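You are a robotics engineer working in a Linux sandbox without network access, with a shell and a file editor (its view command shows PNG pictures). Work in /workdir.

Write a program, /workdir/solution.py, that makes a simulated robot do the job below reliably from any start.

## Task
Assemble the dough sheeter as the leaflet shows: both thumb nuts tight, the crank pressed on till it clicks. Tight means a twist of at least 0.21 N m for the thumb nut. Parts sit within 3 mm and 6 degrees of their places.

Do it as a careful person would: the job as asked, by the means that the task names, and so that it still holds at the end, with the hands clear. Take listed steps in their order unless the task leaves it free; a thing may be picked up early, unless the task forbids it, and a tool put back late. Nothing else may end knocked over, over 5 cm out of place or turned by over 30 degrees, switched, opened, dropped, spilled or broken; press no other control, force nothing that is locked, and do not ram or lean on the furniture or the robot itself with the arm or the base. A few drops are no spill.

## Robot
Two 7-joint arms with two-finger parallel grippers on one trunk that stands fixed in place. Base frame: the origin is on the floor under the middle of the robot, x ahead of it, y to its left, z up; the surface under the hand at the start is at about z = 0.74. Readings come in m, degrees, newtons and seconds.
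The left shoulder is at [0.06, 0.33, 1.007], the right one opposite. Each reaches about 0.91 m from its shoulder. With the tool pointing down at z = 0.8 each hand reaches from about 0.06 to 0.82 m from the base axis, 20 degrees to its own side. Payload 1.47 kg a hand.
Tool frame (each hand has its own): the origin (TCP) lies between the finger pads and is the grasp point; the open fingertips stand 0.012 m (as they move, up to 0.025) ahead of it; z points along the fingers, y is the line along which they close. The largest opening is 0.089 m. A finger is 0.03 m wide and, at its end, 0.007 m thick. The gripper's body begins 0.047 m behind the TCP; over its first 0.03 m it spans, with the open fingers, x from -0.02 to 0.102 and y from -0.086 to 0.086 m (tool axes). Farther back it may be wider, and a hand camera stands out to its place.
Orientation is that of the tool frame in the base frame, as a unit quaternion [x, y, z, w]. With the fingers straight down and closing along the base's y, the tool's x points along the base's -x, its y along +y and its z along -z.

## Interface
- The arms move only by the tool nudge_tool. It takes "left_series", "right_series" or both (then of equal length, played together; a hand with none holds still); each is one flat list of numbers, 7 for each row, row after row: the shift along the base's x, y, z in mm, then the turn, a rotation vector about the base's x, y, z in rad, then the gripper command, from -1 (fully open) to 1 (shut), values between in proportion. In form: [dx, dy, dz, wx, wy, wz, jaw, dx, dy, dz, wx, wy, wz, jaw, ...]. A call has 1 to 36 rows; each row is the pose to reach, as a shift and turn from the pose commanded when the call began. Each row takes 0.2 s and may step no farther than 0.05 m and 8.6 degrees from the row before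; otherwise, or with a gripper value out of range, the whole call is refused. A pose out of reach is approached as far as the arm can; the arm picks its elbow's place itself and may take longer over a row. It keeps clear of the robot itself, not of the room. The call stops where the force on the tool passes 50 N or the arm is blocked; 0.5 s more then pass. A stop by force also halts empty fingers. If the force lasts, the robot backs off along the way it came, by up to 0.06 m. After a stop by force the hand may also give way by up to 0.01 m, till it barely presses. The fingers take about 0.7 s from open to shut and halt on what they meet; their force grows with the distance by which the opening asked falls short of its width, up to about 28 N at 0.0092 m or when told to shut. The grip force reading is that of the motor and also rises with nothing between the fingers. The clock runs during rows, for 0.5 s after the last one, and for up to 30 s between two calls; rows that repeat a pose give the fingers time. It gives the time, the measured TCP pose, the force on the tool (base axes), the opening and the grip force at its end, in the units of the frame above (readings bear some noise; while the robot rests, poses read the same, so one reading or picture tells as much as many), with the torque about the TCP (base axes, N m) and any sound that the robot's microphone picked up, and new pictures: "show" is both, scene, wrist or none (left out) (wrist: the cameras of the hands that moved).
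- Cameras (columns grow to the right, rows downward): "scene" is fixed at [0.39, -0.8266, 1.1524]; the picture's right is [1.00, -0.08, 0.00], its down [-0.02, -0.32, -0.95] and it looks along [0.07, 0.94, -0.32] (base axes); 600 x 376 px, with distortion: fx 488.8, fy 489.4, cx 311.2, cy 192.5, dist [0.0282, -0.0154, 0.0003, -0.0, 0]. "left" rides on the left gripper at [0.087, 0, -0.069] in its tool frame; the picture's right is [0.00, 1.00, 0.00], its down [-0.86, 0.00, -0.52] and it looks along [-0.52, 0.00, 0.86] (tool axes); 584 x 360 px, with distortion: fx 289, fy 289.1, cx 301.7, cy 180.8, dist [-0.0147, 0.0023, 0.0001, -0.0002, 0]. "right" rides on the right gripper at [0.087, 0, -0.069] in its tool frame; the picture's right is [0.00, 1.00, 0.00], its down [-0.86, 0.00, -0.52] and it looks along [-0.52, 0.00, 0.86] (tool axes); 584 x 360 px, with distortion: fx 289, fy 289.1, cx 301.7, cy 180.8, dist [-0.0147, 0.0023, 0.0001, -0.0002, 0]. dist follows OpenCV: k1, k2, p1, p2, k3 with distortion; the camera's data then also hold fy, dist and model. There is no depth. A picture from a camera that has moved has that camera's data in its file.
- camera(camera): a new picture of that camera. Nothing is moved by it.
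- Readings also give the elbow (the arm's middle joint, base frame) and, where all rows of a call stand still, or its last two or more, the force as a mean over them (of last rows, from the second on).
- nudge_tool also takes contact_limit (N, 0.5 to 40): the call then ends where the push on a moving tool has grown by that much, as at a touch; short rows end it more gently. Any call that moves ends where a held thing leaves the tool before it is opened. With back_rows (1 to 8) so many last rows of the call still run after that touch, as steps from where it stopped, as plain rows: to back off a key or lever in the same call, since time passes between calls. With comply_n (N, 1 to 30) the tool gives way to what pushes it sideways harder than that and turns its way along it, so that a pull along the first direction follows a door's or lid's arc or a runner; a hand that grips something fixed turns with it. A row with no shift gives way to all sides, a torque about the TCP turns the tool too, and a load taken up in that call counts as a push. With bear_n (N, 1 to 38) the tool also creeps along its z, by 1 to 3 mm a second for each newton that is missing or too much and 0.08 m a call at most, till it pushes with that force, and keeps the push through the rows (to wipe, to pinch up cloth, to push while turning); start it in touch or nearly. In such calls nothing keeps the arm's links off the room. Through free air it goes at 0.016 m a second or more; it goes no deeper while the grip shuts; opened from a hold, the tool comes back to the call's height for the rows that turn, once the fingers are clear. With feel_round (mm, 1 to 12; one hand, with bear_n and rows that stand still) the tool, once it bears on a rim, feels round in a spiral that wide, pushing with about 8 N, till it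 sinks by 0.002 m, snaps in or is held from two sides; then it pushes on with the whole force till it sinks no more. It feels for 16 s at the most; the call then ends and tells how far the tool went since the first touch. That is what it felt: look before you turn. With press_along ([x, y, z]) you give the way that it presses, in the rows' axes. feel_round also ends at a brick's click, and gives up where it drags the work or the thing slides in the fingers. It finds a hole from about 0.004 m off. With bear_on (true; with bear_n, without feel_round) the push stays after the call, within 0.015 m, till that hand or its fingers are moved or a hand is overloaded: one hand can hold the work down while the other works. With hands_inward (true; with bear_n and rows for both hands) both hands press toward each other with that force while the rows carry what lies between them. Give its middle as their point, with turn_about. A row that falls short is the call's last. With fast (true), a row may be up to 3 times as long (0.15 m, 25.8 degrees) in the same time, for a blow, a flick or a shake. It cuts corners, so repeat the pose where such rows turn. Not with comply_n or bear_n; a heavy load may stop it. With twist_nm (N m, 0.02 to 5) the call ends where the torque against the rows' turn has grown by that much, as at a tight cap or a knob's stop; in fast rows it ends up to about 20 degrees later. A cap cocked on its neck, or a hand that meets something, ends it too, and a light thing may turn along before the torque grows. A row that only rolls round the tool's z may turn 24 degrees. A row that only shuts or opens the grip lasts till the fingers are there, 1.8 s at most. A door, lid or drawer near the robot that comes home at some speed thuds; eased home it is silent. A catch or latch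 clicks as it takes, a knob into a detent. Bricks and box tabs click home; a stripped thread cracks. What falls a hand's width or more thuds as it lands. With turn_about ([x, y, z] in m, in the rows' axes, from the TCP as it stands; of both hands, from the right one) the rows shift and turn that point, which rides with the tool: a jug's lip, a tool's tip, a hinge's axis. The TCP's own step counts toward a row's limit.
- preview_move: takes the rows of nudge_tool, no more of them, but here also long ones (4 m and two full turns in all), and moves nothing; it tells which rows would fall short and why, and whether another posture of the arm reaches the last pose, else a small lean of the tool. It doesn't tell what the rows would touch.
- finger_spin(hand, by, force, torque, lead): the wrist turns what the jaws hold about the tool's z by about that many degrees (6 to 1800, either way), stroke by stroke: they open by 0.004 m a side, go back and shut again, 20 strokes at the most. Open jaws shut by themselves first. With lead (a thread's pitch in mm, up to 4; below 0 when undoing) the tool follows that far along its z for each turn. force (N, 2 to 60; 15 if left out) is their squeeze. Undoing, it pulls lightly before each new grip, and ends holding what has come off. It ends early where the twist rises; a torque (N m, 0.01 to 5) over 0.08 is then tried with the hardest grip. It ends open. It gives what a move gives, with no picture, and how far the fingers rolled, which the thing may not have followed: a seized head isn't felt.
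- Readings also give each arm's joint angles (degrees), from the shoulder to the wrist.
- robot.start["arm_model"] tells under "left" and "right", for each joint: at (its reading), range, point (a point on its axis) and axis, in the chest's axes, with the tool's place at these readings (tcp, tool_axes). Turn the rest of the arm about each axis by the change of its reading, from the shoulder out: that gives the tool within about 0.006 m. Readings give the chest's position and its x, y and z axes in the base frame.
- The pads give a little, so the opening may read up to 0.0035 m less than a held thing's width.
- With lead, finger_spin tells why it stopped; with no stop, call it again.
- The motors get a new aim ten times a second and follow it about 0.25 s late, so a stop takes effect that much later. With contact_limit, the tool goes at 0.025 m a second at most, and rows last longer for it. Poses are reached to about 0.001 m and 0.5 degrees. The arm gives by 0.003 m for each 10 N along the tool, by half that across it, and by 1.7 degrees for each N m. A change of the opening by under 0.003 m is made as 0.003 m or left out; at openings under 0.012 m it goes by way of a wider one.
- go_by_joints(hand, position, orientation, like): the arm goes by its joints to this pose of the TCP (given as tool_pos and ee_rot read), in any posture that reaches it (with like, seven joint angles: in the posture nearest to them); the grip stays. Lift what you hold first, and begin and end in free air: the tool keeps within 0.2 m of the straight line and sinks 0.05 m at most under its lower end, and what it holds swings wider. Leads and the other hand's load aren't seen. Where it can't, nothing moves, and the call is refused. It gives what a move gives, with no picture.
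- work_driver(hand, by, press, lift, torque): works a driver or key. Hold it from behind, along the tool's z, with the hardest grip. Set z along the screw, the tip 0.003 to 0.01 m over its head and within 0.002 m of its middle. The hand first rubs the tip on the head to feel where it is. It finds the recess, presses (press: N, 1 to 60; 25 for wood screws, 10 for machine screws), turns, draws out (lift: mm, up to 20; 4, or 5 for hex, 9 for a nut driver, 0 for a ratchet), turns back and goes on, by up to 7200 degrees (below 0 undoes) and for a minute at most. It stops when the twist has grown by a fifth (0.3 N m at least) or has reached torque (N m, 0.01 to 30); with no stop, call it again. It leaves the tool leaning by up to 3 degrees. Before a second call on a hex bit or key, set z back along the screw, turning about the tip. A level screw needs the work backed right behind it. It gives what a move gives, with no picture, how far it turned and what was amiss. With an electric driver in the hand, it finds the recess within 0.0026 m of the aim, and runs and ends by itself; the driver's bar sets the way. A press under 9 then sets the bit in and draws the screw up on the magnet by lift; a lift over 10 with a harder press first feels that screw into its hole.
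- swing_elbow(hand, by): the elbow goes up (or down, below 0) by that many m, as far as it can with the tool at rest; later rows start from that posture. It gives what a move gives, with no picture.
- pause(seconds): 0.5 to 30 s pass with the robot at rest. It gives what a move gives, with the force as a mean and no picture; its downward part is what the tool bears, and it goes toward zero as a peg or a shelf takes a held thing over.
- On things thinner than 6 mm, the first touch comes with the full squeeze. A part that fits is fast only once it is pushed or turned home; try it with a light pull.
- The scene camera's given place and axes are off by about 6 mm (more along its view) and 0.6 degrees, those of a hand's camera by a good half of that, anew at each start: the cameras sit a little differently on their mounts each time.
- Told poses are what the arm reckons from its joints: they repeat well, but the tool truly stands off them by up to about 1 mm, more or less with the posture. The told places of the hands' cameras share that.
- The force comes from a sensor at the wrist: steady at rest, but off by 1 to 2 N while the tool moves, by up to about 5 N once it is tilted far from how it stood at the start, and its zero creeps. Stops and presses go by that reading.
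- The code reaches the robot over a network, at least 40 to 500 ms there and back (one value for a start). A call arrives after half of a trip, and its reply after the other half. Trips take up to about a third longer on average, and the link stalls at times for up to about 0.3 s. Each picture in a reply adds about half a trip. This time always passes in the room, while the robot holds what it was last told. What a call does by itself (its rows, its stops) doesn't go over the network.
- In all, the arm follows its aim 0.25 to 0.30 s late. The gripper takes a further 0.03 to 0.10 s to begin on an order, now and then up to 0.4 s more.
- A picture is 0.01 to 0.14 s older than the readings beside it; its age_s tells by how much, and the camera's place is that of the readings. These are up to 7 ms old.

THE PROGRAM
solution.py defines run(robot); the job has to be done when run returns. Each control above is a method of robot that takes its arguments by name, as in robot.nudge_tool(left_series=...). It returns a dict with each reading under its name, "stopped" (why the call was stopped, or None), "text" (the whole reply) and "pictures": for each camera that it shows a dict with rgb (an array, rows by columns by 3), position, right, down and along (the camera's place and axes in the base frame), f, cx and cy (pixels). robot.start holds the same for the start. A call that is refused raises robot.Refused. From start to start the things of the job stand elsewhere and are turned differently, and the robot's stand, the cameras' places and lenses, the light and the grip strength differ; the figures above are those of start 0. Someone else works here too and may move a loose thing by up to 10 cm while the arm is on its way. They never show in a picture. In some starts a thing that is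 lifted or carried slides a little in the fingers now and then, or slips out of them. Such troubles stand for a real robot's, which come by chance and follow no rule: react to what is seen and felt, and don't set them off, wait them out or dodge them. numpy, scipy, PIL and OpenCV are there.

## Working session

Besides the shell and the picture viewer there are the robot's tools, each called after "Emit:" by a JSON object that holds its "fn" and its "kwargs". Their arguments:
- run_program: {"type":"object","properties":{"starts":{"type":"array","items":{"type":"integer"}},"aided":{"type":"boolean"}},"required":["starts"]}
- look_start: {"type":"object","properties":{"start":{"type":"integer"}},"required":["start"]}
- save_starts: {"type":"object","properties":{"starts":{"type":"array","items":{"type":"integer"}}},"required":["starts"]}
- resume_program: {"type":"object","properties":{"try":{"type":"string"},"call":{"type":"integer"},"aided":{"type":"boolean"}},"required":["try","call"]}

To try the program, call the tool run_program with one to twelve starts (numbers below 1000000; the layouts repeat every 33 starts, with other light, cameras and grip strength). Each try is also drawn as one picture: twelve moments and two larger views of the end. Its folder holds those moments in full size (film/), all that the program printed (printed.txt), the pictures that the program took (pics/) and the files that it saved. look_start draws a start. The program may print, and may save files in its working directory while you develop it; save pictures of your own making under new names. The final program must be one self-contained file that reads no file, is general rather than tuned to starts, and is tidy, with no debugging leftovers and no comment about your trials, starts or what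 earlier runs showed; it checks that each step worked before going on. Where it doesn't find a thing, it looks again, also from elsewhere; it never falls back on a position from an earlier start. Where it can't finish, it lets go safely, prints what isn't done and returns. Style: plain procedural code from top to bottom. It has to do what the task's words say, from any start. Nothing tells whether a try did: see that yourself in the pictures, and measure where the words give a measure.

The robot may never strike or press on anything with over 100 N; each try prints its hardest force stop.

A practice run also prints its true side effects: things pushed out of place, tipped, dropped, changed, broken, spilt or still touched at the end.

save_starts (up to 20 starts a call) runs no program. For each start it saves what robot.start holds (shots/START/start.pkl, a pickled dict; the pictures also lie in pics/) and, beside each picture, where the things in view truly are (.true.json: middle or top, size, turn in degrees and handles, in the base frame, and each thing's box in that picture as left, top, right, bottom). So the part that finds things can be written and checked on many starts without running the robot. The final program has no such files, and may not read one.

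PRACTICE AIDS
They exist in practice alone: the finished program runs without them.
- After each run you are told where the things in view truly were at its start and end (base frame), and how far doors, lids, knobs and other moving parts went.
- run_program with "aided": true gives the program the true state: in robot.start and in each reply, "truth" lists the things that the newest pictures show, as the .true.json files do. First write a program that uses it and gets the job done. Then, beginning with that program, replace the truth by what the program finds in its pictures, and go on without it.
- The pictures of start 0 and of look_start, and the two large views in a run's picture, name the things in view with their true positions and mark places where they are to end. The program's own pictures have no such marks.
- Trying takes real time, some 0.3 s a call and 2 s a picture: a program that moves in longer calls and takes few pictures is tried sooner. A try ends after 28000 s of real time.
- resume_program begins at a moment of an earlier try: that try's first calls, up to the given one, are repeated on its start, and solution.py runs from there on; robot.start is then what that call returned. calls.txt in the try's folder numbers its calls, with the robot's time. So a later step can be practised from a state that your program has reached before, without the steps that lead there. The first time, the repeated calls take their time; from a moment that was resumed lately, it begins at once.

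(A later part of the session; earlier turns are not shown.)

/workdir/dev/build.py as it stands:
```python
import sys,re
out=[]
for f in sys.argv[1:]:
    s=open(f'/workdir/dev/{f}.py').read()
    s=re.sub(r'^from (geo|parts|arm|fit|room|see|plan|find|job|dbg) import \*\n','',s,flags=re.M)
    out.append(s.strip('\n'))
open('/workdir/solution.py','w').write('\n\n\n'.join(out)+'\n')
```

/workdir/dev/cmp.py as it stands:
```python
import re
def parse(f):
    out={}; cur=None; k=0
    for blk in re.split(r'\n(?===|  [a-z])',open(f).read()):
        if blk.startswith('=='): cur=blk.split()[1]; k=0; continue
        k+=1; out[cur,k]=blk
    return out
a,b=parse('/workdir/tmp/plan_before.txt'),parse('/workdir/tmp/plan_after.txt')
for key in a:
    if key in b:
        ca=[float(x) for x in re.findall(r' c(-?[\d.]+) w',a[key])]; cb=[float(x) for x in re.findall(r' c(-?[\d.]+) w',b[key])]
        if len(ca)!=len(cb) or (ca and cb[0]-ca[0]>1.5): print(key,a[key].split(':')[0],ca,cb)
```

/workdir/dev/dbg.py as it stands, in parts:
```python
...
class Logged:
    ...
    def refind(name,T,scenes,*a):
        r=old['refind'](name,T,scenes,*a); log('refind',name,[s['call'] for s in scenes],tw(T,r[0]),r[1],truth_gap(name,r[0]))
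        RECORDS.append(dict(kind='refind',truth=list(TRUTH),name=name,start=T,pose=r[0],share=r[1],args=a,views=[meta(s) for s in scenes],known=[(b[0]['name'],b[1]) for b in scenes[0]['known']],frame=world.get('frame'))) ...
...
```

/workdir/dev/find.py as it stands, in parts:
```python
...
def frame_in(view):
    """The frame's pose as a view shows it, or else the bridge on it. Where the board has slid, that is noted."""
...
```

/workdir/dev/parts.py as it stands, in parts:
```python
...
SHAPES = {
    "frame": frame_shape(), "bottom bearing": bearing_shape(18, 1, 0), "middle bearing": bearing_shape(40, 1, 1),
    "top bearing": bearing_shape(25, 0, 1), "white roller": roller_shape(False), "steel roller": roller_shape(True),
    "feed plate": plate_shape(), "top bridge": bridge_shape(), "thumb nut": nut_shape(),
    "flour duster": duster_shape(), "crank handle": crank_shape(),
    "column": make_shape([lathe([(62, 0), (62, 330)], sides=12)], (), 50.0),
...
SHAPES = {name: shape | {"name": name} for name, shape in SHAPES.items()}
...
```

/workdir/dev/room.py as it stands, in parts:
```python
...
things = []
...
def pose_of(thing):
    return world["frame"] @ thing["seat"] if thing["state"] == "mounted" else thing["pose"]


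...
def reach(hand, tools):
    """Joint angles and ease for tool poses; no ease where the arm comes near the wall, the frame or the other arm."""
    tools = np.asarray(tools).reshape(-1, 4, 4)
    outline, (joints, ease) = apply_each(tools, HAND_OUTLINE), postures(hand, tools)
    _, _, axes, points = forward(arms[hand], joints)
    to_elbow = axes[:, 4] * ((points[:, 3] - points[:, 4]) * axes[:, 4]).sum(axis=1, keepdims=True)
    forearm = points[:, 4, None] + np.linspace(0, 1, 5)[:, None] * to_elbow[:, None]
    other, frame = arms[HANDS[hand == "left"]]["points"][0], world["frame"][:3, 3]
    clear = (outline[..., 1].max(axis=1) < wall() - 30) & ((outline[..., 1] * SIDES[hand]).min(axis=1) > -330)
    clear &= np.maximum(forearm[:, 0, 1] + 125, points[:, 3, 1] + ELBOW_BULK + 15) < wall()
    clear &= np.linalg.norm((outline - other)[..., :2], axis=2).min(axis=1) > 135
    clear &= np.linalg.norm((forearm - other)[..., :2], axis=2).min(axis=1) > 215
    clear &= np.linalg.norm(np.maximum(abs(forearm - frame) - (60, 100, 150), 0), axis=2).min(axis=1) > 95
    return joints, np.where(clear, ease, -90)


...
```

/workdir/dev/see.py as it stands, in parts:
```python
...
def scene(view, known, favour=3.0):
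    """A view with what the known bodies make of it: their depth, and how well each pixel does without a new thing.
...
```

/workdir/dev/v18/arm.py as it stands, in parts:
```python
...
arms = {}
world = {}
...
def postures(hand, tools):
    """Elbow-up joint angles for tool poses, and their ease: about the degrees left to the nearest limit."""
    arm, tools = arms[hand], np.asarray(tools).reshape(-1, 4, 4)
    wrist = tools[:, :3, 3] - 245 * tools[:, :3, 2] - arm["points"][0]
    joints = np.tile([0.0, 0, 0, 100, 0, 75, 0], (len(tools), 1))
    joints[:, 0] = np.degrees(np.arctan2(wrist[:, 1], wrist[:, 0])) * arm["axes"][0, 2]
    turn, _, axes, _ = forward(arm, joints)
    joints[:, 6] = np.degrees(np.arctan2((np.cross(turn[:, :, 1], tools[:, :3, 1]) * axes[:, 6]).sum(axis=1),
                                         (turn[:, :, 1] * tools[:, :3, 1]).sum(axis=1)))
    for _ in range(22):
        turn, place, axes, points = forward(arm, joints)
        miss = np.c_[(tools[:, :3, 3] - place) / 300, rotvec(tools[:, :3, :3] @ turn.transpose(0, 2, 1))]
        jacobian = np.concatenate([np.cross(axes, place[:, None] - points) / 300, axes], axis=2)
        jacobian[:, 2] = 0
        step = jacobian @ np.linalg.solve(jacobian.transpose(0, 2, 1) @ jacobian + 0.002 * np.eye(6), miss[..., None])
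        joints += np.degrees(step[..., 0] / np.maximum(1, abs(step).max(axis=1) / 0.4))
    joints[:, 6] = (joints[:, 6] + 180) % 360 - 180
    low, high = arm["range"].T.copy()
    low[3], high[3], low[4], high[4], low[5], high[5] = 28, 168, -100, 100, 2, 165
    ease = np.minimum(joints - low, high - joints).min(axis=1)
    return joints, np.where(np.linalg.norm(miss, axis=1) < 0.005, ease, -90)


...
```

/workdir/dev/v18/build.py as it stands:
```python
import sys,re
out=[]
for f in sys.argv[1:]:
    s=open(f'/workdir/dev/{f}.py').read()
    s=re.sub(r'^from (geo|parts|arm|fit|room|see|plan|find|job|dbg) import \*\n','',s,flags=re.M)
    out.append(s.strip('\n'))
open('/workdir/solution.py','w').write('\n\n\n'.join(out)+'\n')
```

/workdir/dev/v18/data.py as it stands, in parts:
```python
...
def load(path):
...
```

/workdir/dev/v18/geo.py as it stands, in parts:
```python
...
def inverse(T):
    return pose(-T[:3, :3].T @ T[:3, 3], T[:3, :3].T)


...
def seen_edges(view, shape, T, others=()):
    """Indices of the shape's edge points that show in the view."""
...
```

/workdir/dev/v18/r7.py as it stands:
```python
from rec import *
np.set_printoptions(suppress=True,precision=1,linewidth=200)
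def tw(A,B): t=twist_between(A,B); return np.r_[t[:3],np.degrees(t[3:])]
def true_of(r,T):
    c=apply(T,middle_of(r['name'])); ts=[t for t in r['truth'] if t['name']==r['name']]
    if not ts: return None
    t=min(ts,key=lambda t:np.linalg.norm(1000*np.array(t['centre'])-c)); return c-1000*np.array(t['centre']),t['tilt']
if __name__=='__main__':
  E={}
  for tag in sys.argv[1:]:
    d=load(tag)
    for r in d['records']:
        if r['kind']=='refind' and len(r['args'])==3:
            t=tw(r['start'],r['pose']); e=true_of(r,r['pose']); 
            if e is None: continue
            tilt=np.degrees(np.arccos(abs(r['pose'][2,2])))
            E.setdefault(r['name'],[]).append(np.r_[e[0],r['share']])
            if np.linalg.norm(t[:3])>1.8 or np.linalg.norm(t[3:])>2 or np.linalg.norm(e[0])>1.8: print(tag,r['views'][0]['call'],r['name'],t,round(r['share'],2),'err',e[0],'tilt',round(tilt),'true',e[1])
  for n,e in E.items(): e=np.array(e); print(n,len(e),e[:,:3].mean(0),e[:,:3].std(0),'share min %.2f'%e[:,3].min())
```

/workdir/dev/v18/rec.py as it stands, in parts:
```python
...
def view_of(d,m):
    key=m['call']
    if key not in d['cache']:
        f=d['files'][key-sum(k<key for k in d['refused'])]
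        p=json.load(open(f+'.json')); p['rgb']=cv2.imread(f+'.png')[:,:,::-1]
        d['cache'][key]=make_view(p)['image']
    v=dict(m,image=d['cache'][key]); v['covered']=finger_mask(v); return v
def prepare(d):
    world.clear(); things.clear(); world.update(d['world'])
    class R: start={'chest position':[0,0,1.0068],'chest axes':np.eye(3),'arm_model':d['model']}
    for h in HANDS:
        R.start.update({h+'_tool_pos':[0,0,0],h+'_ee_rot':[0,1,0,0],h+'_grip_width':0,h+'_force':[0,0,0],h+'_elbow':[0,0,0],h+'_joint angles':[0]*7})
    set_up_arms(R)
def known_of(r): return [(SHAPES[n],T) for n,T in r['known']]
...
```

```bash
cd /workdir/runs/022_start64; sed -E 's/(left|right) hand would fall short: row [0-9, ]*\(row [0-9]*: //; s/; no clear posture.*//; s/the arm would meet//; s/\. / /g; s/\.\]/]/g; s/ +/ /g' printed.txt | head -27 | cut -c1-170; grep -A3 "rises\|look_at" ../018_start72/log.txt | head -5 | cut -c1-150
```

```text
left [208 261 770] [ 0 0 -10] [ 9 -3 0] [ 25 -48 0 191 0 37 5] 9 joint 2, 4 at its end (1 is at the shoulder); short by 0.029 m and 0.0 degrees; another posture of the ar
left [208 261 770] [ 0 0 -10] [3 9 0] [ 25 -48 0 191 0 37 95] 10 joint 2, 4 at its end (1 is at the shoulder); short by 0.029 m and 0.0 degrees; another posture of the ar
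left [208 261 770] [ 0 0 -10] [-3 -9 0] [ 25 -48 0 191 0 37 -85] 10 joint 2, 4 at its end (1 is at the shoulder); short by 0.028 m and 0.0 degrees; another posture of the
left [208 261 770] [ 0 0 -10] [-10 0 0] [ 25 -48 0 191 0 37 -155] 13 the robot's body; short by 0.006 m and 0.0 degrees; another posture of the arm reaches the last pose)
left [208 261 770] [-3 0 -9] [ 9 -3 -3] [ 18 -20 0 174 9 46 -9] 9 OK
left [208 261 770] [ 3 0 -10] [ 9 -3 2] [ 34 -77 0 201 -12 45 22] 9 joint 2, 4 at its end (1 is at the shoulder); short by 0.038 m and 0.0 degrees; another posture of the
left [190 300 770] [ 0 0 -10] [ 9 -3 0] [ 13 -84 0 199 0 66 -7] 9 joint 2, 4 at its end (1 is at the shoulder); short by 0.038 m and 0.0 degrees; another posture of the a
left [190 300 770] [ 0 0 -10] [3 9 0] [ 13 -84 0 199 0 65 83] 10 the robot's body; short by 0.035 m and 0.0 degrees
left [190 300 770] [ 0 0 -10] [-3 -9 0] [ 13 -85 0 199 0 66 -97] 10 the robot's body; short by 0.029 m and 0.0 degrees
left [190 300 770] [ 0 0 -10] [-10 0 0] [ 13 -84 0 199 0 66 -167] 13 the robot's body; short by 0.035 m and 0.0 degrees
left [190 300 770] [-3 0 -9] [ 9 -3 -3] [ 9 -27 0 179 4 48 -14] 9 OK
left [190 300 770] [ 3 0 -10] [ 9 -3 2] [ 21 -89 0 207 -6 52 4] 9 the robot's body; short by 0.019 m and 0.0 degrees
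left [235 302 770] [ 0 0 -10] [ 9 -3 0] [ 9 -39 0 188 0 32 -11] 8 OK
left [235 302 770] [ 0 0 -10] [3 9 0] [ 9 -39 0 188 0 32 79] 10 OK
left [235 302 770] [ 0 0 -10] [-3 -9 0] [ 9 -39 0 188 0 32 -101] 10 OK
left [235 302 770] [ 0 0 -10] [-10 0 0] [ 9 -39 0 188 0 32 -171] 13 the robot's body; short by 0.008 m and 0.0 degrees
left [235 302 770] [-3 0 -9] [ 9 -3 -3] [ 7 -16 0 170 3 45 -16] 8 OK
left [235 302 770] [ 3 0 -10] [ 9 -3 2] [ 12 -80 0 203 -5 43 -5] 8 joint 2, 4 at its end (1 is at the shoulder); short by 0.039 m and 0.0 degrees; another posture of the 
left [200 200 770] [ 0 0 -10] [ 9 -3 0] [ 43 -33 0 185 0 28 23] 9 OK
left [200 200 770] [ 0 0 -10] [3 9 0] [ 43 -33 0 185 0 28 113] 10 OK
left [200 200 770] [ 0 0 -10] [-3 -9 0] [ 43 -33 0 185 0 28 -67] 10 OK
left [200 200 770] [ 0 0 -10] [-10 0 0] [ 43 -33 0 185 0 28 -137] 13 OK
left [200 200 770] [-3 0 -9] [ 9 -3 -3] [ 33 -15 0 170 16 43 0] 9 OK
left [200 200 770] [ 3 0 -10] [ 9 -3 2] [ 47 -44 0 193 -28 24 52] 9 joint 2, 4 at its end (1 is at the shoulder); short by 0.03 m and 0.0 degrees; another posture of the 
right [208 261 770] [ 0 0 -10] [3 9 0] [76 41 0 93 0 47 6] 10 OK
right [208 261 770] [ 0 0 -10] [ 9 -3 0] [76 41 0 93 0 47 96] 10 OK
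right [208 261 770] [ 0 0 -10] [-9 3 0] [ 76 41 0 93 0 47 -84] 11 the other arm; short by 0.038 m and 0.0 degrees
```

```bash
cd /workdir/dev; export OMP_NUM_THREADS=1 OPENBLAS_NUM_THREADS=1; python3 - <<'E'
def sub(f,a,b):
    s=open(f).read(); assert s.count(a)==1,(f,a,s.count(a)); open(f,'w').write(s.replace(a,b))
sub('room.py',"""    clear &= np.linalg.norm((outline - other)[..., :2], axis=2).min(axis=1) > 135
    clear &= np.linalg.norm((forearm - other)[..., :2], axis=2).min(axis=1) > 215
""","")
sub('room.py',"""    return joints, np.where(clear, ease, -90)
""","""    for near, least in ((outline, 92), (forearm, 170)):
        ease = np.minimum(ease, 0.6 * (np.linalg.norm((near - other)[..., :2], axis=2).min(axis=1) - least))
    return joints, np.where(clear, ease, -90)
""")
sub('arm.py',"28, 168, -100","28, 176, -100")
E
cat > r8.py <<'E'
from r7 import *
from multiprocessing import Pool
def one(tag):
    d=load(tag); prepare(d); out=[]
    for r in d['records']:
        if r['kind']!='refind' or len(r['args'])!=3: continue
        t=tw(r['start'],r['pose']); c=r['views'][0]['call']
        if np.linalg.norm(t[:3])>1.8 or np.linalg.norm(t[3:])>2:
            world['frame']=r['frame']; sc=[scene(view_of(d,m),known_of(r),0.7) for m in r['views']]
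            T,s=refind(r['name'],r['start'],sc,*r['args']); out.append(f"{tag} {c} {r['name']} old {t} new {tw(r['start'],T)} {s:.2f}")
        if r['name']=='flour duster':
            world['frame']=r['frame'].copy(); v=view_of(d,r['views'][0]); things[:]=[th for th in d['things'] if th['name']!='flour duster' and th['state']=='mounted']
            a=arms[v['hand']]; a['held']={'name':'flour duster'}; a['in hand']=inverse(v['tool'])@r['pose']
            if np.linalg.norm(r['pose'][:2,3]-r['frame'][:2,3])>10: continue
            br=[th for th in things if th['name']=='top bridge'][0]; n=len(seen_edges(v,SHAPES['top bridge'],pose_of(br),[(SHAPES['flour duster'],r['pose'])]))
            F=frame_in(v); tb=[t for t in r['truth'] if t['name']=='top bridge']
            e=true_of(r,r['pose'])
            out.append(f"{tag} {c} duster n{n} shift {tw(r['frame'],F)} bridge err {F[:2,3]-1000*np.array(tb[0]['centre'][:2]) if tb else None} duster err {e and e[0]}")
    return '\n'.join(out)
with Pool(2) as p:
    for o in p.imap(one,sys.argv[1:]): print(o)
E
python3 r8.py 18_{68..73}; timeout 400 python3 p2.py 64 39 40 > ../tmp/plan_after.txt 2>&1; python3 cmp.py
```

```text
18_68 497 thumb nut old [ 0.2 -0.2  0.2  1.2  2.3  0. ] new [ 0.2 -0.2  0.2  1.2  2.3  0. ] 0.52
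18_68 590 duster n309 shift [ 0.8  1.   0.3 -0.  -0.  -0.3] bridge err [1.1 0.6] duster err [0.7 0.7 1.7]
18_68 592 duster n298 shift [ 0.7  1.1  0.4 -0.  -0.  -0.3] bridge err [1.  0.7] duster err [0.2 1.1 1.4]
18_69 174 middle bearing old [ 1.9 -0.1 -5.7  0.1  1.5 -0.1] new [ 1.9 -0.1 -5.7  0.1  1.5 -0.1] 0.46
18_69 230 middle bearing old [ 0.1 -0.7 -0.5  3.3 -0.1 -0. ] new [ 0.1 -0.7 -0.5  3.3 -0.1 -0. ] 0.63
18_69 632 thumb nut old [-0.  -0.3  0.3  1.1 -1.9  0. ] new [-0.4 -0.2 -0.1  0.3 -0.8  0. ] 0.44
18_69 718 duster n327 shift [-0.8  0.4 -0.9 -0.  -0.1 -0.2] bridge err [-0.3 -0.5] duster err [-0.2 -0.6  0.7]
18_69 720 duster n305 shift [-0.8  0.5 -1.1 -0.1 -0.1  0. ] bridge err [-0.2 -0.4] duster err [-0.4 -0.4  0.3]
18_70 79 bottom bearing old [ 0.2  0.2 -2.3 -0.1  0.8 -0. ] new [ 0.2  0.2 -2.3 -0.1  0.8 -0. ] 0.60
18_70 350 top bearing old [-0.1 -0.1 -2.  -0.1  0.6  0. ] new [-0.1 -0.1 -2.  -0.1  0.6  0. ] 0.46
18_70 410 feed plate old [ 0.1 -0.1 -3.7 -0.2  0.8 -0.1] new [ 0.2 -0.2 -3.5 -0.3  0.6 -0. ] 0.48
18_70 471 top bridge old [-0.1  0.2 -2.9  0.2  0.1 -0.1] new [-0.1  0.2 -2.9  0.2  0.1 -0.1] 0.49
18_70 641 duster n306 shift [-0.6  1.4 -0.2 -0.  -0.   0.2] bridge err [-0.5  0.2] duster err [-0.8  0.   0.9]
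18_70 643 duster n294 shift [-0.4  1.3 -0.  -0.  -0.   0.1] bridge err [-0.2  0.1] duster err [ 0.1 -0.2  0.3]
18_71 200 white roller old [ 0.1  0.3 -3.3  0.5  0.  -0.2] new [ 0.1  0.3 -3.4  0.5  0.  -0.2] 0.46
18_71 365 top bearing old [-0.6  0.1 -2.6  0.1  0.3  0.1] new [-0.2  0.1 -2.5  0.1  0.3  0.1] 0.57
18_71 397 feed plate old [-0.1  0.2 -5.5 -0.7  0.4  0. ] new [-0.1  0.2 -5.5 -0.7  0.4  0. ] 0.50
18_71 432 feed plate old [ 0.4  0.  -3.   0.3 -0.8 -0.1] new [ 0.4  0.  -3.   0.3 -0.8 -0.1] 0.48
18_71 629 duster n266 shift [-1.  -0.8 -0.8 -0.  -0.  -0.1] bridge err [ 0.4 -0.1] duster err [-0.5 -0.5 -0.4]
18_71 631 duster n258 shift [-0.8 -0.4 -0.8 -0.  -0.  -0.1] bridge err [0.7 0.3] duster err [ 0.  -0.2 -0. ]
18_72 205 middle bearing old [-0.5  0.  -0.9  0.1 -8.1 -0. ] new [ 0.4  0.   0.1 -0.1  0.2 -0.1] 0.55
18_72 325 middle bearing old [-0.9  0.  -1.1 -0.  -8.3 -0.1] new [ 0.3  0.   0.1 -0.   0.1 -0.1] 0.56
18_72 862 thumb nut old [ 0.1 -0.3 -0.7  3.2 -0.2 -0. ] new [ 0.1 -0.3 -0.7  3.2 -0.2 -0. ] 0.55
18_72 969 duster n311 shift [ 0.8  2.5  0.2 -0.  -0.   0.3] bridge err [0.  0.2] duster err [-0.8  0.   0.7]
18_72 971 duster n297 shift [ 0.8  2.7 -0.2  0.2 -0.   0.2] bridge err [-0.   0.4] duster err [-0.8  0.7  0.2]
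18_72 1004 duster n311 shift [ 1.1  2.3  0.3  0.  -0.   0.4] bridge err [0.3 0. ] duster err [-0.6  0.7  0.4]
18_72 1006 duster n296 shift [ 0.8  2.6  0.2  0.2 -0.   0.3] bridge err [-0.   0.3] duster err [-0.6  0.2  0.3]
18_73 508 thumb nut old [ 0.1 -0.   0.2  1.5 -1.5  0. ] new [ 0.  -0.1  0.1  1.2 -1.2  0. ] 0.54
18_73 688 duster n294 shift [-0.6 -0.6 -0.4 -0.  -0.   0.1] bridge err [-0.2 -0.1] duster err [-0.3  0.1  0.7]
18_73 690 duster n262 shift [-1.1 -0.5 -0.1  0.   0.   0.4] bridge err [-0.7  0.1] duster err [ 0.1 -0.8  0.4]
('39', 12)   thumb nut at[-191  271   -2] up0.9 [5.0] [6.1, -0.4]
```

```bash
cd /workdir; cat dev/mk.sh; ls dev; wc -l dev/*.py | tail -40; nproc
```

```text
#!/bin/bash
cd /workdir/dev && python3 build.py geo parts arm fit room see plan find job "$@" && python3 -c "
import runpy; runpy.run_path('/workdir/solution.py')" && wc -l /workdir/solution.py
arm.py
build.py
bundle.py
c1.py
c2.py
cmp.py
col.py
data.py
dbg.py
explib.py
find.py
fit.py
geo.py
gm.py
job.py
mk.sh
mont.py
old
old2
p1.py
p2.py
p3.py
p4.py
parts.py
plan.py
r1.py
r2.py
r3.py
r4.py
r5.py
r6.py
r7.py
r8.py
rec.py
room.py
see.py
shapes0.py
t1.py
t2.py
t3.py
t4.py
t5.py
t6.py
tools.py
v1.py
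v18
x1.py
x2.py
x3.py
    46 dev/col.py
    62 dev/data.py
   100 dev/dbg.py
    56 dev/explib.py
   231 dev/find.py
    66 dev/fit.py
   260 dev/geo.py
    20 dev/gm.py
   379 dev/job.py
    12 dev/mont.py
     5 dev/p1.py
    37 dev/p2.py
    25 dev/p3.py
     9 dev/p4.py
   167 dev/parts.py
   206 dev/plan.py
    15 dev/r1.py
    16 dev/r2.py
    15 dev/r3.py
    22 dev/r4.py
    20 dev/r5.py
    19 dev/r6.py
    19 dev/r7.py
    21 dev/r8.py
    40 dev/rec.py
   263 dev/room.py
   331 dev/see.py
    52 dev/shapes0.py
    13 dev/t1.py
    18 dev/t2.py
    16 dev/t3.py
    26 dev/t4.py
    21 dev/t5.py
    27 dev/t6.py
    31 dev/tools.py
    15 dev/v1.py
    71 dev/x1.py
    23 dev/x2.py
    17 dev/x3.py
  3102 total
2
```

```bash
cd /workdir; cat dev/job.py
```

```text
from find import *

# ----------------------------------------------------------------------------------------------------------------
# Picking up and putting in
# ----------------------------------------------------------------------------------------------------------------

# How far before its seat a part is last looked at, and from how near on the seat guides it home.
LEADS = {"bottom bearing": (93, 45), "middle bearing": (75, 40), "top bearing": (35, 12), "white roller": (80, 4),
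         "steel roller": (40, 4), "feed plate": (26, 6), "top bridge": (32, 5), "thumb nut": (20, 4.5),
         "flour duster": (22, 6), "crank handle": (26, 6)}
# Sideways steps with which a part feels for its opening.
FEELERS = [radius * rot(Z, angle) @ X for radius, first, count in ((0.9, 0, 6), (1.9, 22, 8))
           for angle in np.arange(first, 360, 360 / count)]


def holds(hand):
    """Whether the hand still has its part; if not, the part is taken to lie below it till it has been seen."""
    arm = arms[hand]
    if arm["held"] and arm["opening"] < 0.4 * arm["width"]:
        T = arm["tool"] @ arm["in hand"]
        arm["held"].update(state="loose", pose=settled(arm["held"]["name"], T[None], np.array([True]))[0], share=0)
        arm["held"], arm["asked"] = None, 30
    return arm["held"] is not None


def back_off(hand, distance=28):
    move(hand, arms[hand]["aim"] @ pose(-distance * Z), step=10)


def let_go(hand, sidestep=0 * X):
    arm = arms[hand]
    arm["held"].update(state="loose", pose=arm["tool"] @ arm["in hand"], share=0)
    arm["held"] = None
    set_jaws(hand, max(13, arm["width"] + GAP - 1))
    move(hand, shifted(arm["aim"], sidestep))
    back_off(hand)


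def pick_up(hand, thing, T, grip):
    """Takes a part that lies at pose T by a grip, and tells whether it is in the hand."""
    arm = arms[hand]
    take_turn(hand)
    arm["asked"], arm["width"] = grip["width"] + GAP + 3 * (grip["width"] < 8), grip["width"]
    thing.setdefault("failed", []).append(T @ grip["pose"])
    if not travel(hand, T @ grip["pose"] @ pose(-45 * Z), rest=2):
        thing["failed"] += thing["failed"][-1:] * 2
        return False
    seen, share = refind(thing["name"], T, [scene(look(hand), bodies(thing), 0.7)], (5, 5, 1, 1, 1, 8),
                         (1.2, 1.2, 0.5, 0.5, 0.5, 2))
    if share < 0.22 or apart(T, seen)[0] > 4:
        return False
    tool = seen @ grip["pose"]
    move(hand, tool @ pose(-32 * Z))
    move(hand, tool, step=5, rest=1, contact_limit=5)
    short = apply(inverse(tool), arm["tool"][:3, 3])
    if np.linalg.norm(short) < 3:
        set_jaws(hand, 0)
        if -min(4, 0.6 * arm["width"]) < arm["opening"] - arm["width"] < 2.5:
            arm["held"], arm["in hand"] = thing, pose(-short * (1, 0, 1)) @ inverse(grip["pose"])
            thing.update(state="held", pose=seen, failed=thing["failed"][:-1])
            move(hand, shifted(arm["aim"], 30 * Z), step=10)
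            return holds(hand)
        set_jaws(hand, max(arm["opening"], arm["width"]) + GAP + 3)
    back_off(hand)
    return False


def grip_in_use(hand):
    return {"pose": inverse(arms[hand]["in hand"])[None], "width": np.array([arms[hand]["width"]])}


def lower_onto(hand, spot):
    """Lowers the held part to a pose on the board, and tells whether it stands there."""
    arm = arms[hand]
    tool = spot @ inverse(arm["in hand"])
    if not (travel(hand, shifted(tool, 30 * Z), rest=2) and holds(hand)):
        return False
    see_in_hand(look(hand))
    better = spot @ inverse(arm["in hand"])
    tool = better if better[2, 2] < -0.42 and reach(hand, better)[1][0] > 3 else tool
    move(hand, shifted(tool, 22 * Z))
    move(hand, shifted(tool, -4 * Z), step=4, contact_limit=3.5)
    return arm["tool"][2, 3] < tool[2, 3] + 9


def other_spot(hand, tried):
    """An open place where the held part can be set down as it is held, if possible the same way up as before."""
    name, maps = arms[hand]["held"]["name"], relief(bodies())
    poses = np.array([pose(spot, rot(Z, yaw)) @ resting(name, down) for down in RESTS[name]
                      for spot, _ in free_spots(name, maps) for yaw in range(0, 360, 30)] + [tried[0]])
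    costs = options(grip_in_use(hand), poses, maps, 65, 8, [hand])[0][HANDS.index(hand), :, 0]
    costs += 2 * np.linalg.norm(poses[:, 2, :3] - tried[0][2, :3], axis=1)
    for spot in tried:
        costs += 10 * (np.linalg.norm(poses[:, :2, 3] - spot[:2, 3], axis=1) < 100)
    return poses[costs.argmin()] if np.isfinite(costs.min()) else tried[0]


def set_down(hand, spot):
    """Puts the held part down at a pose on the board or, where that doesn't work, in another open place."""
    arm, tried = arms[hand], [spot]
    while not lower_onto(hand, tried[-1]) and holds(hand):
        if len(tried) > 3:
            move(hand, shifted(arm["aim"], Z * (TABLE - arm["aim"][2, 3])), step=5, contact_limit=3.5)
            break
        tried.append(other_spot(hand, tried))
    if holds(hand):
        arm["held"]["failed"] = []
        let_go(hand)


def way_in(name):
    """The direction from a part's seat back along the way it comes."""
    return world["frame"][:3, :3] @ (-Y if name == "crank handle" else Z)


def choose_goal(hand, seat):
    """Of the poses that a seat allows the held part: the best (frame's axes), and how far above it the hand stops."""
    name, held = arms[hand]["held"]["name"], grip_in_use(hand)
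    costs, tools = mount_options(name, seat, held, relief(bodies()), [hand], 3)
    k = costs[HANDS.index(hand), :, 0].argmin()
    if not np.isfinite(costs[HANDS.index(hand), k, 0]):
        return None, 0
    goal = seat_poses(name, seat)[k]
    return inverse(world["frame"]) @ goal, (tools[k, 0, 2, 3] - (goal @ held["pose"][0])[2, 3]) * (name in SLIDES)


def line_up(hand, seat):
    """Brings the held part before its seat by sight. Returns the tool's pose for the seat and the lift, or None."""
    arm, name = arms[hand], arms[hand]["held"]["name"]
    way, lead, chosen_for, looks = way_in(name), LEADS[name][0], None, 0
    for _ in range(6):
        if chosen_for is None or np.any(np.array(apart(chosen_for, arm["in hand"])) > (3, 6)):
            (goal, lift), chosen_for, looks = choose_goal(hand, seat), arm["in hand"], 0
            if goal is None:
                return None
            tool = world["frame"] @ goal @ inverse(arm["in hand"])
            arrived = travel(hand, shifted(tool, way * (lead + 25)), rest=2)
        else:
            arrived = not move(hand, shifted(tool, way * lead), step=6, rest=2, contact_limit=4)["stopped"]
            if not arrived:
                move(hand, shifted(arm["aim"], way * 8), rest=2)
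        if not holds(hand) or not see_in_hand(view := look(hand)):
            return None
        before, tool, looks = tool, frame_in(view) @ goal @ inverse(arm["in hand"]), looks + 1
        if looks > 1 and arrived and np.all(np.array(apart(before, tool)) < (3, 3)):
            return tool, lift
    return None


def feel_round(hand, way):
    """Bears lightly on the rim that blocks the held part, and feels round for the opening."""
    arm = arms[hand]
    note(world["robot"].nudge_tool(**{hand + "_series": rows_for(hand, [arm["aim"]] * 2)}, bear_n=6, feel_round=4,
                                   press_along=[float(value) for value in -way]))
    arm["aim"] = arm["tool"]


def put_in(hand, seat):
    """Takes the held part into its seat, feeling for the opening if it is blocked. Tells whether it went in."""
    arm, name = arms[hand], arms[hand]["held"]["name"]
    way, (lead, guided) = way_in(name), LEADS[name]
    for feelers in ([], FEELERS[:6], FEELERS):
        lined_up = line_up(hand, seat)
        if not lined_up:
            return False
        tool, lift = lined_up
        start = lead - 2
        for step in [0 * X] + feelers:
            aside = shifted(tool, swing(Z, way) @ step)
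            move(hand, shifted(aside, way * start), rest=1)
            move(hand, shifted(aside, way * (lift if lift > 3 else -2)), step=3, contact_limit=4)
            left = way @ (arm["tool"][:3, 3] - tool[:3, 3])
            if holds(hand) and left > max(guided, lift + 3) and lift <= 3 and not step.any():
                feel_round(hand, way)
                left = way @ (arm["tool"][:3, 3] - tool[:3, 3])
            if not holds(hand):
                return False
            if left < max(guided, lift + 3):
                return True
            start = left + 3
            move(hand, shifted(arm["aim"], way * 3))
        move(hand, shifted(arm["aim"], way * (lead - start)), step=10)
    return False


# ----------------------------------------------------------------------------------------------------------------
# The nuts and the crank
# ----------------------------------------------------------------------------------------------------------------

NUT_TWIST = 0.3


def upright_over(tip, opening, turns, hands):
    """The best hand and pose for fingers that point down, with their tips at a point (frame's axes)."""
    tools = np.array([world["frame"] @ pose(tip + Z * fingertip(opening), rot(Z, turn) @ DOWN) for turn in turns])
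    best = []
    for hand in hands:
        joints, ease = reach(hand, tools)
        merit = np.minimum(ease, 40) - abs(joints[:, 6]) / 8 + 8 * (hand == world["turn"])
        best.append((merit.max(), hand, tools[merit.argmax()]))
    return max(best, key=lambda option: option[0])[1:]


def tighten(nut, seat):
    """Spins a nut that stands on its stud down till it is tight, and sees that it is down."""
    seen, home = inverse(world["frame"]) @ nut["pose"], pose((*seat[:2, 3], NUT_DOWN))
    for _ in range(4):
        height, tight = np.clip(seen[2, 3], NUT_DOWN, NUT_ON_STUD), False
        hand, tool = upright_over(np.r_[home[:2, 3], height - 4], 27, range(0, 360, 15), HANDS)
        arm, in_frame = arms[hand], inverse(world["frame"]) @ tool
        take_turn(hand)
        arm["asked"] = 38
        if not travel(hand, shifted(tool, 35 * Z), rest=2):
            continue
        tool = frame_in(look(hand)) @ in_frame
        move(hand, shifted(tool, 25 * Z))
        move(hand, tool, step=5, rest=1, contact_limit=5)
        lowest = tool[2, 3] - (height - NUT_DOWN) - 2
        for _ in range(6 if apart(tool, arm["tool"])[0] < 3 else 0):
            reply = note(world["robot"].finger_spin(hand=hand, by=1800, force=15, torque=NUT_TWIST, lead=1.0))
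            arm["aim"], tight = arm["tool"], "rose to the torque" in reply["text"]
            if reply["stopped"] or tight or arm["tool"][2, 3] < lowest:
                break
        set_jaws(hand, 40)
        back_off(hand)
        seen = see_in_seat(hand, nut, home)
        if not sits("thumb nut", seen, home):
            return False
        if tight and seen[2, 3] < NUT_DOWN + 2.2:
            return True
    return False


def brace():
    """Sets the left hand's shut fingers against the bridge's far end, so that the board can't slide away."""
    arms["left"]["asked"] = 0
    _, tool = upright_over(np.array((0, 100 + PAD_HALF + 6, 116)), 0, (90, 270), ["left"])
    if travel("left", tool):
        move("left", shifted(tool, world["frame"][:3, 1] * -14), step=2, contact_limit=5)


def press_crank():
    """With the right hand at the crank and the left bracing the frame, presses harder and harder till it clicks."""
    start, clicked = arms["right"]["aim"], False
    for force in (26, 30, 35, 40):
        reply = move("right", shifted(start, world["frame"][:3, 1] * (10 + force / 4)), step=1, contact_limit=force)
        clicked = "snap" in reply["text"] or "click" in reply["text"]
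        move("right", start)
        if clicked:
            break
    return clicked


def end_brace():
    move("left", shifted(arms["left"]["aim"], world["frame"][:3, 1] * 8))
    park("left")


def push_crank_home():
    """Presses on the hub of a crank that hangs loose on its pin, with the right hand's shut fingers."""
    park("right")
    brace()
    arms["right"]["asked"], clicked = 0, False
    _, tool = upright_over(np.array((0, -141 - PAD_HALF, 92)), 0, (90, 270), ["right"])
    if travel("right", tool):
        move("right", shifted(tool, world["frame"][:3, 1] * 18), step=2, contact_limit=4)
        clicked = press_crank()
        move("right", tool)
    end_brace()
    return clicked


# ----------------------------------------------------------------------------------------------------------------
# The job
# ----------------------------------------------------------------------------------------------------------------

STEPS = [("bottom bearing", (0, -POST_Y, 49)), ("bottom bearing", (0, POST_Y, 49)), ("white roller", (0, 0, 58)),
         ("middle bearing", (0, -POST_Y, 78)), ("middle bearing", (0, POST_Y, 78)), ("steel roller", (0, 0, 98)),
         ("top bearing", (0, -POST_Y, 110.7)), ("top bearing", (0, POST_Y, 110.7)),
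         ("feed plate", (SOCKET_X, 0, SOCKET_TOP)), ("feed plate", (-SOCKET_X, 0, SOCKET_TOP)),
         ("top bridge", (0, 0, 123.3)),
         ("thumb nut", (STUD_X, POST_Y, NUT_ON_STUD)), ("thumb nut", (-STUD_X, -POST_Y, NUT_ON_STUD)),
         ("crank handle", (0, -104.5, 98)), ("flour duster", (0, 0, 160))]


def move_aside(thing):
    """Takes a loose thing to an open place on the board."""
    for _ in range(3):
        chosen = plan(thing, None) if inspect(thing) else None
        if chosen and pick_up(chosen["hand"], thing, chosen["pose"], chosen["grip"]):
            set_down(chosen["hand"], chosen["spot"])
            return
        if not any(thing is other for other in loose()):
            return


def clear_the_way():
    for thing in loose():
        corners = apply(inverse(world["frame"]) @ thing["pose"], SHAPES[thing["name"]]["corners"])
        if in_the_way(corners, 0).any():
            move_aside(thing)


def release(hand):
    """Lets the held part go in its seat; the crank is pressed home first."""
    thing = arms[hand]["held"]
    if thing["name"] != "crank handle":
        let_go(hand)
        return
    brace()
    thing["clicked"] = press_crank()
    if holds(hand):
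        let_go(hand, way_in(thing["name"]) * SIDESTEP)
    end_brace()


def make_fast(thing, seat):
    """Sees that a part sits in its seat, and makes it fast there if it has to be."""
    name, hand = thing["name"], world["turn"]
    seen = see_in_seat(hand, thing, seat)
    if name == "crank handle" and not thing.get("clicked"):
        if seen is None or np.hypot(*(seen - seat)[[0, 2], 3]) > 4 or not push_crank_home():
            return False
        thing["clicked"], seen = True, see_in_seat(hand, thing, seat)
    if not sits(name, seen, seat) or (name == "thumb nut" and not tighten(thing, seat)):
        return False
    thing.update(state="mounted", seat=pose((*seat[:2, 3], NUT_DOWN)) if name == "thumb nut" else seat)
    return True


def install(name, seat):
    """Gets one part of a kind into a seat, by as many moves as that takes."""
    for _ in range(14):
        if name in missing() and not hunt(name):
            return False
        place = apply(world["frame"] @ seat, middle_of(name))
        thing = min(loose(name), key=lambda thing: (thing["share"] > 0, len(thing.get("failed", ())) // 2,
                                                    np.linalg.norm(centre_of(thing) - place)))
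        at_seat = np.linalg.norm((centre_of(thing) - place)[:2]) < (60 if name == "crank handle" else 25)
        if at_seat and (thing["share"] == 0 or centre_of(thing)[2] > place[2] - 8) and make_fast(thing, seat):
            return True
        if not inspect(thing):
            continue
        chosen = plan(thing, seat)
        if not chosen:
            thing.setdefault("failed", []).extend([thing["pose"]] * 2)
            others = [other for other in loose() if np.linalg.norm(centre_of(other) - centre_of(thing)) < 160
                      and other is not thing]
            if others:
                move_aside(min(others, key=lambda other: np.linalg.norm(centre_of(other) - centre_of(thing))))
        elif pick_up(hand := chosen["hand"], thing, chosen["pose"], chosen["grip"]):
            if chosen["spot"] is not None:
                set_down(hand, chosen["spot"])
            elif put_in(hand, seat):
                release(hand)
            elif holds(hand):
                set_down(hand, thing["pose"])
    return False


def run(robot):
    set_up_arms(robot)
    done = 0
    try:
        if survey():
            for name, place in STEPS:
                if name in ("feed plate", "crank handle"):
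                    clear_the_way()
                if not install(name, pose(place)):
                    break
                done += 1
    except robot.Refused as refusal:
        print("A move was refused:", refusal)
    if done < len(STEPS):
        print("Not done:", ", ".join(name for name, _ in STEPS[done:]))
    for hand in HANDS:
        if holds(hand):
            set_down(hand, arms[hand]["held"]["pose"])
        park(hand)
```

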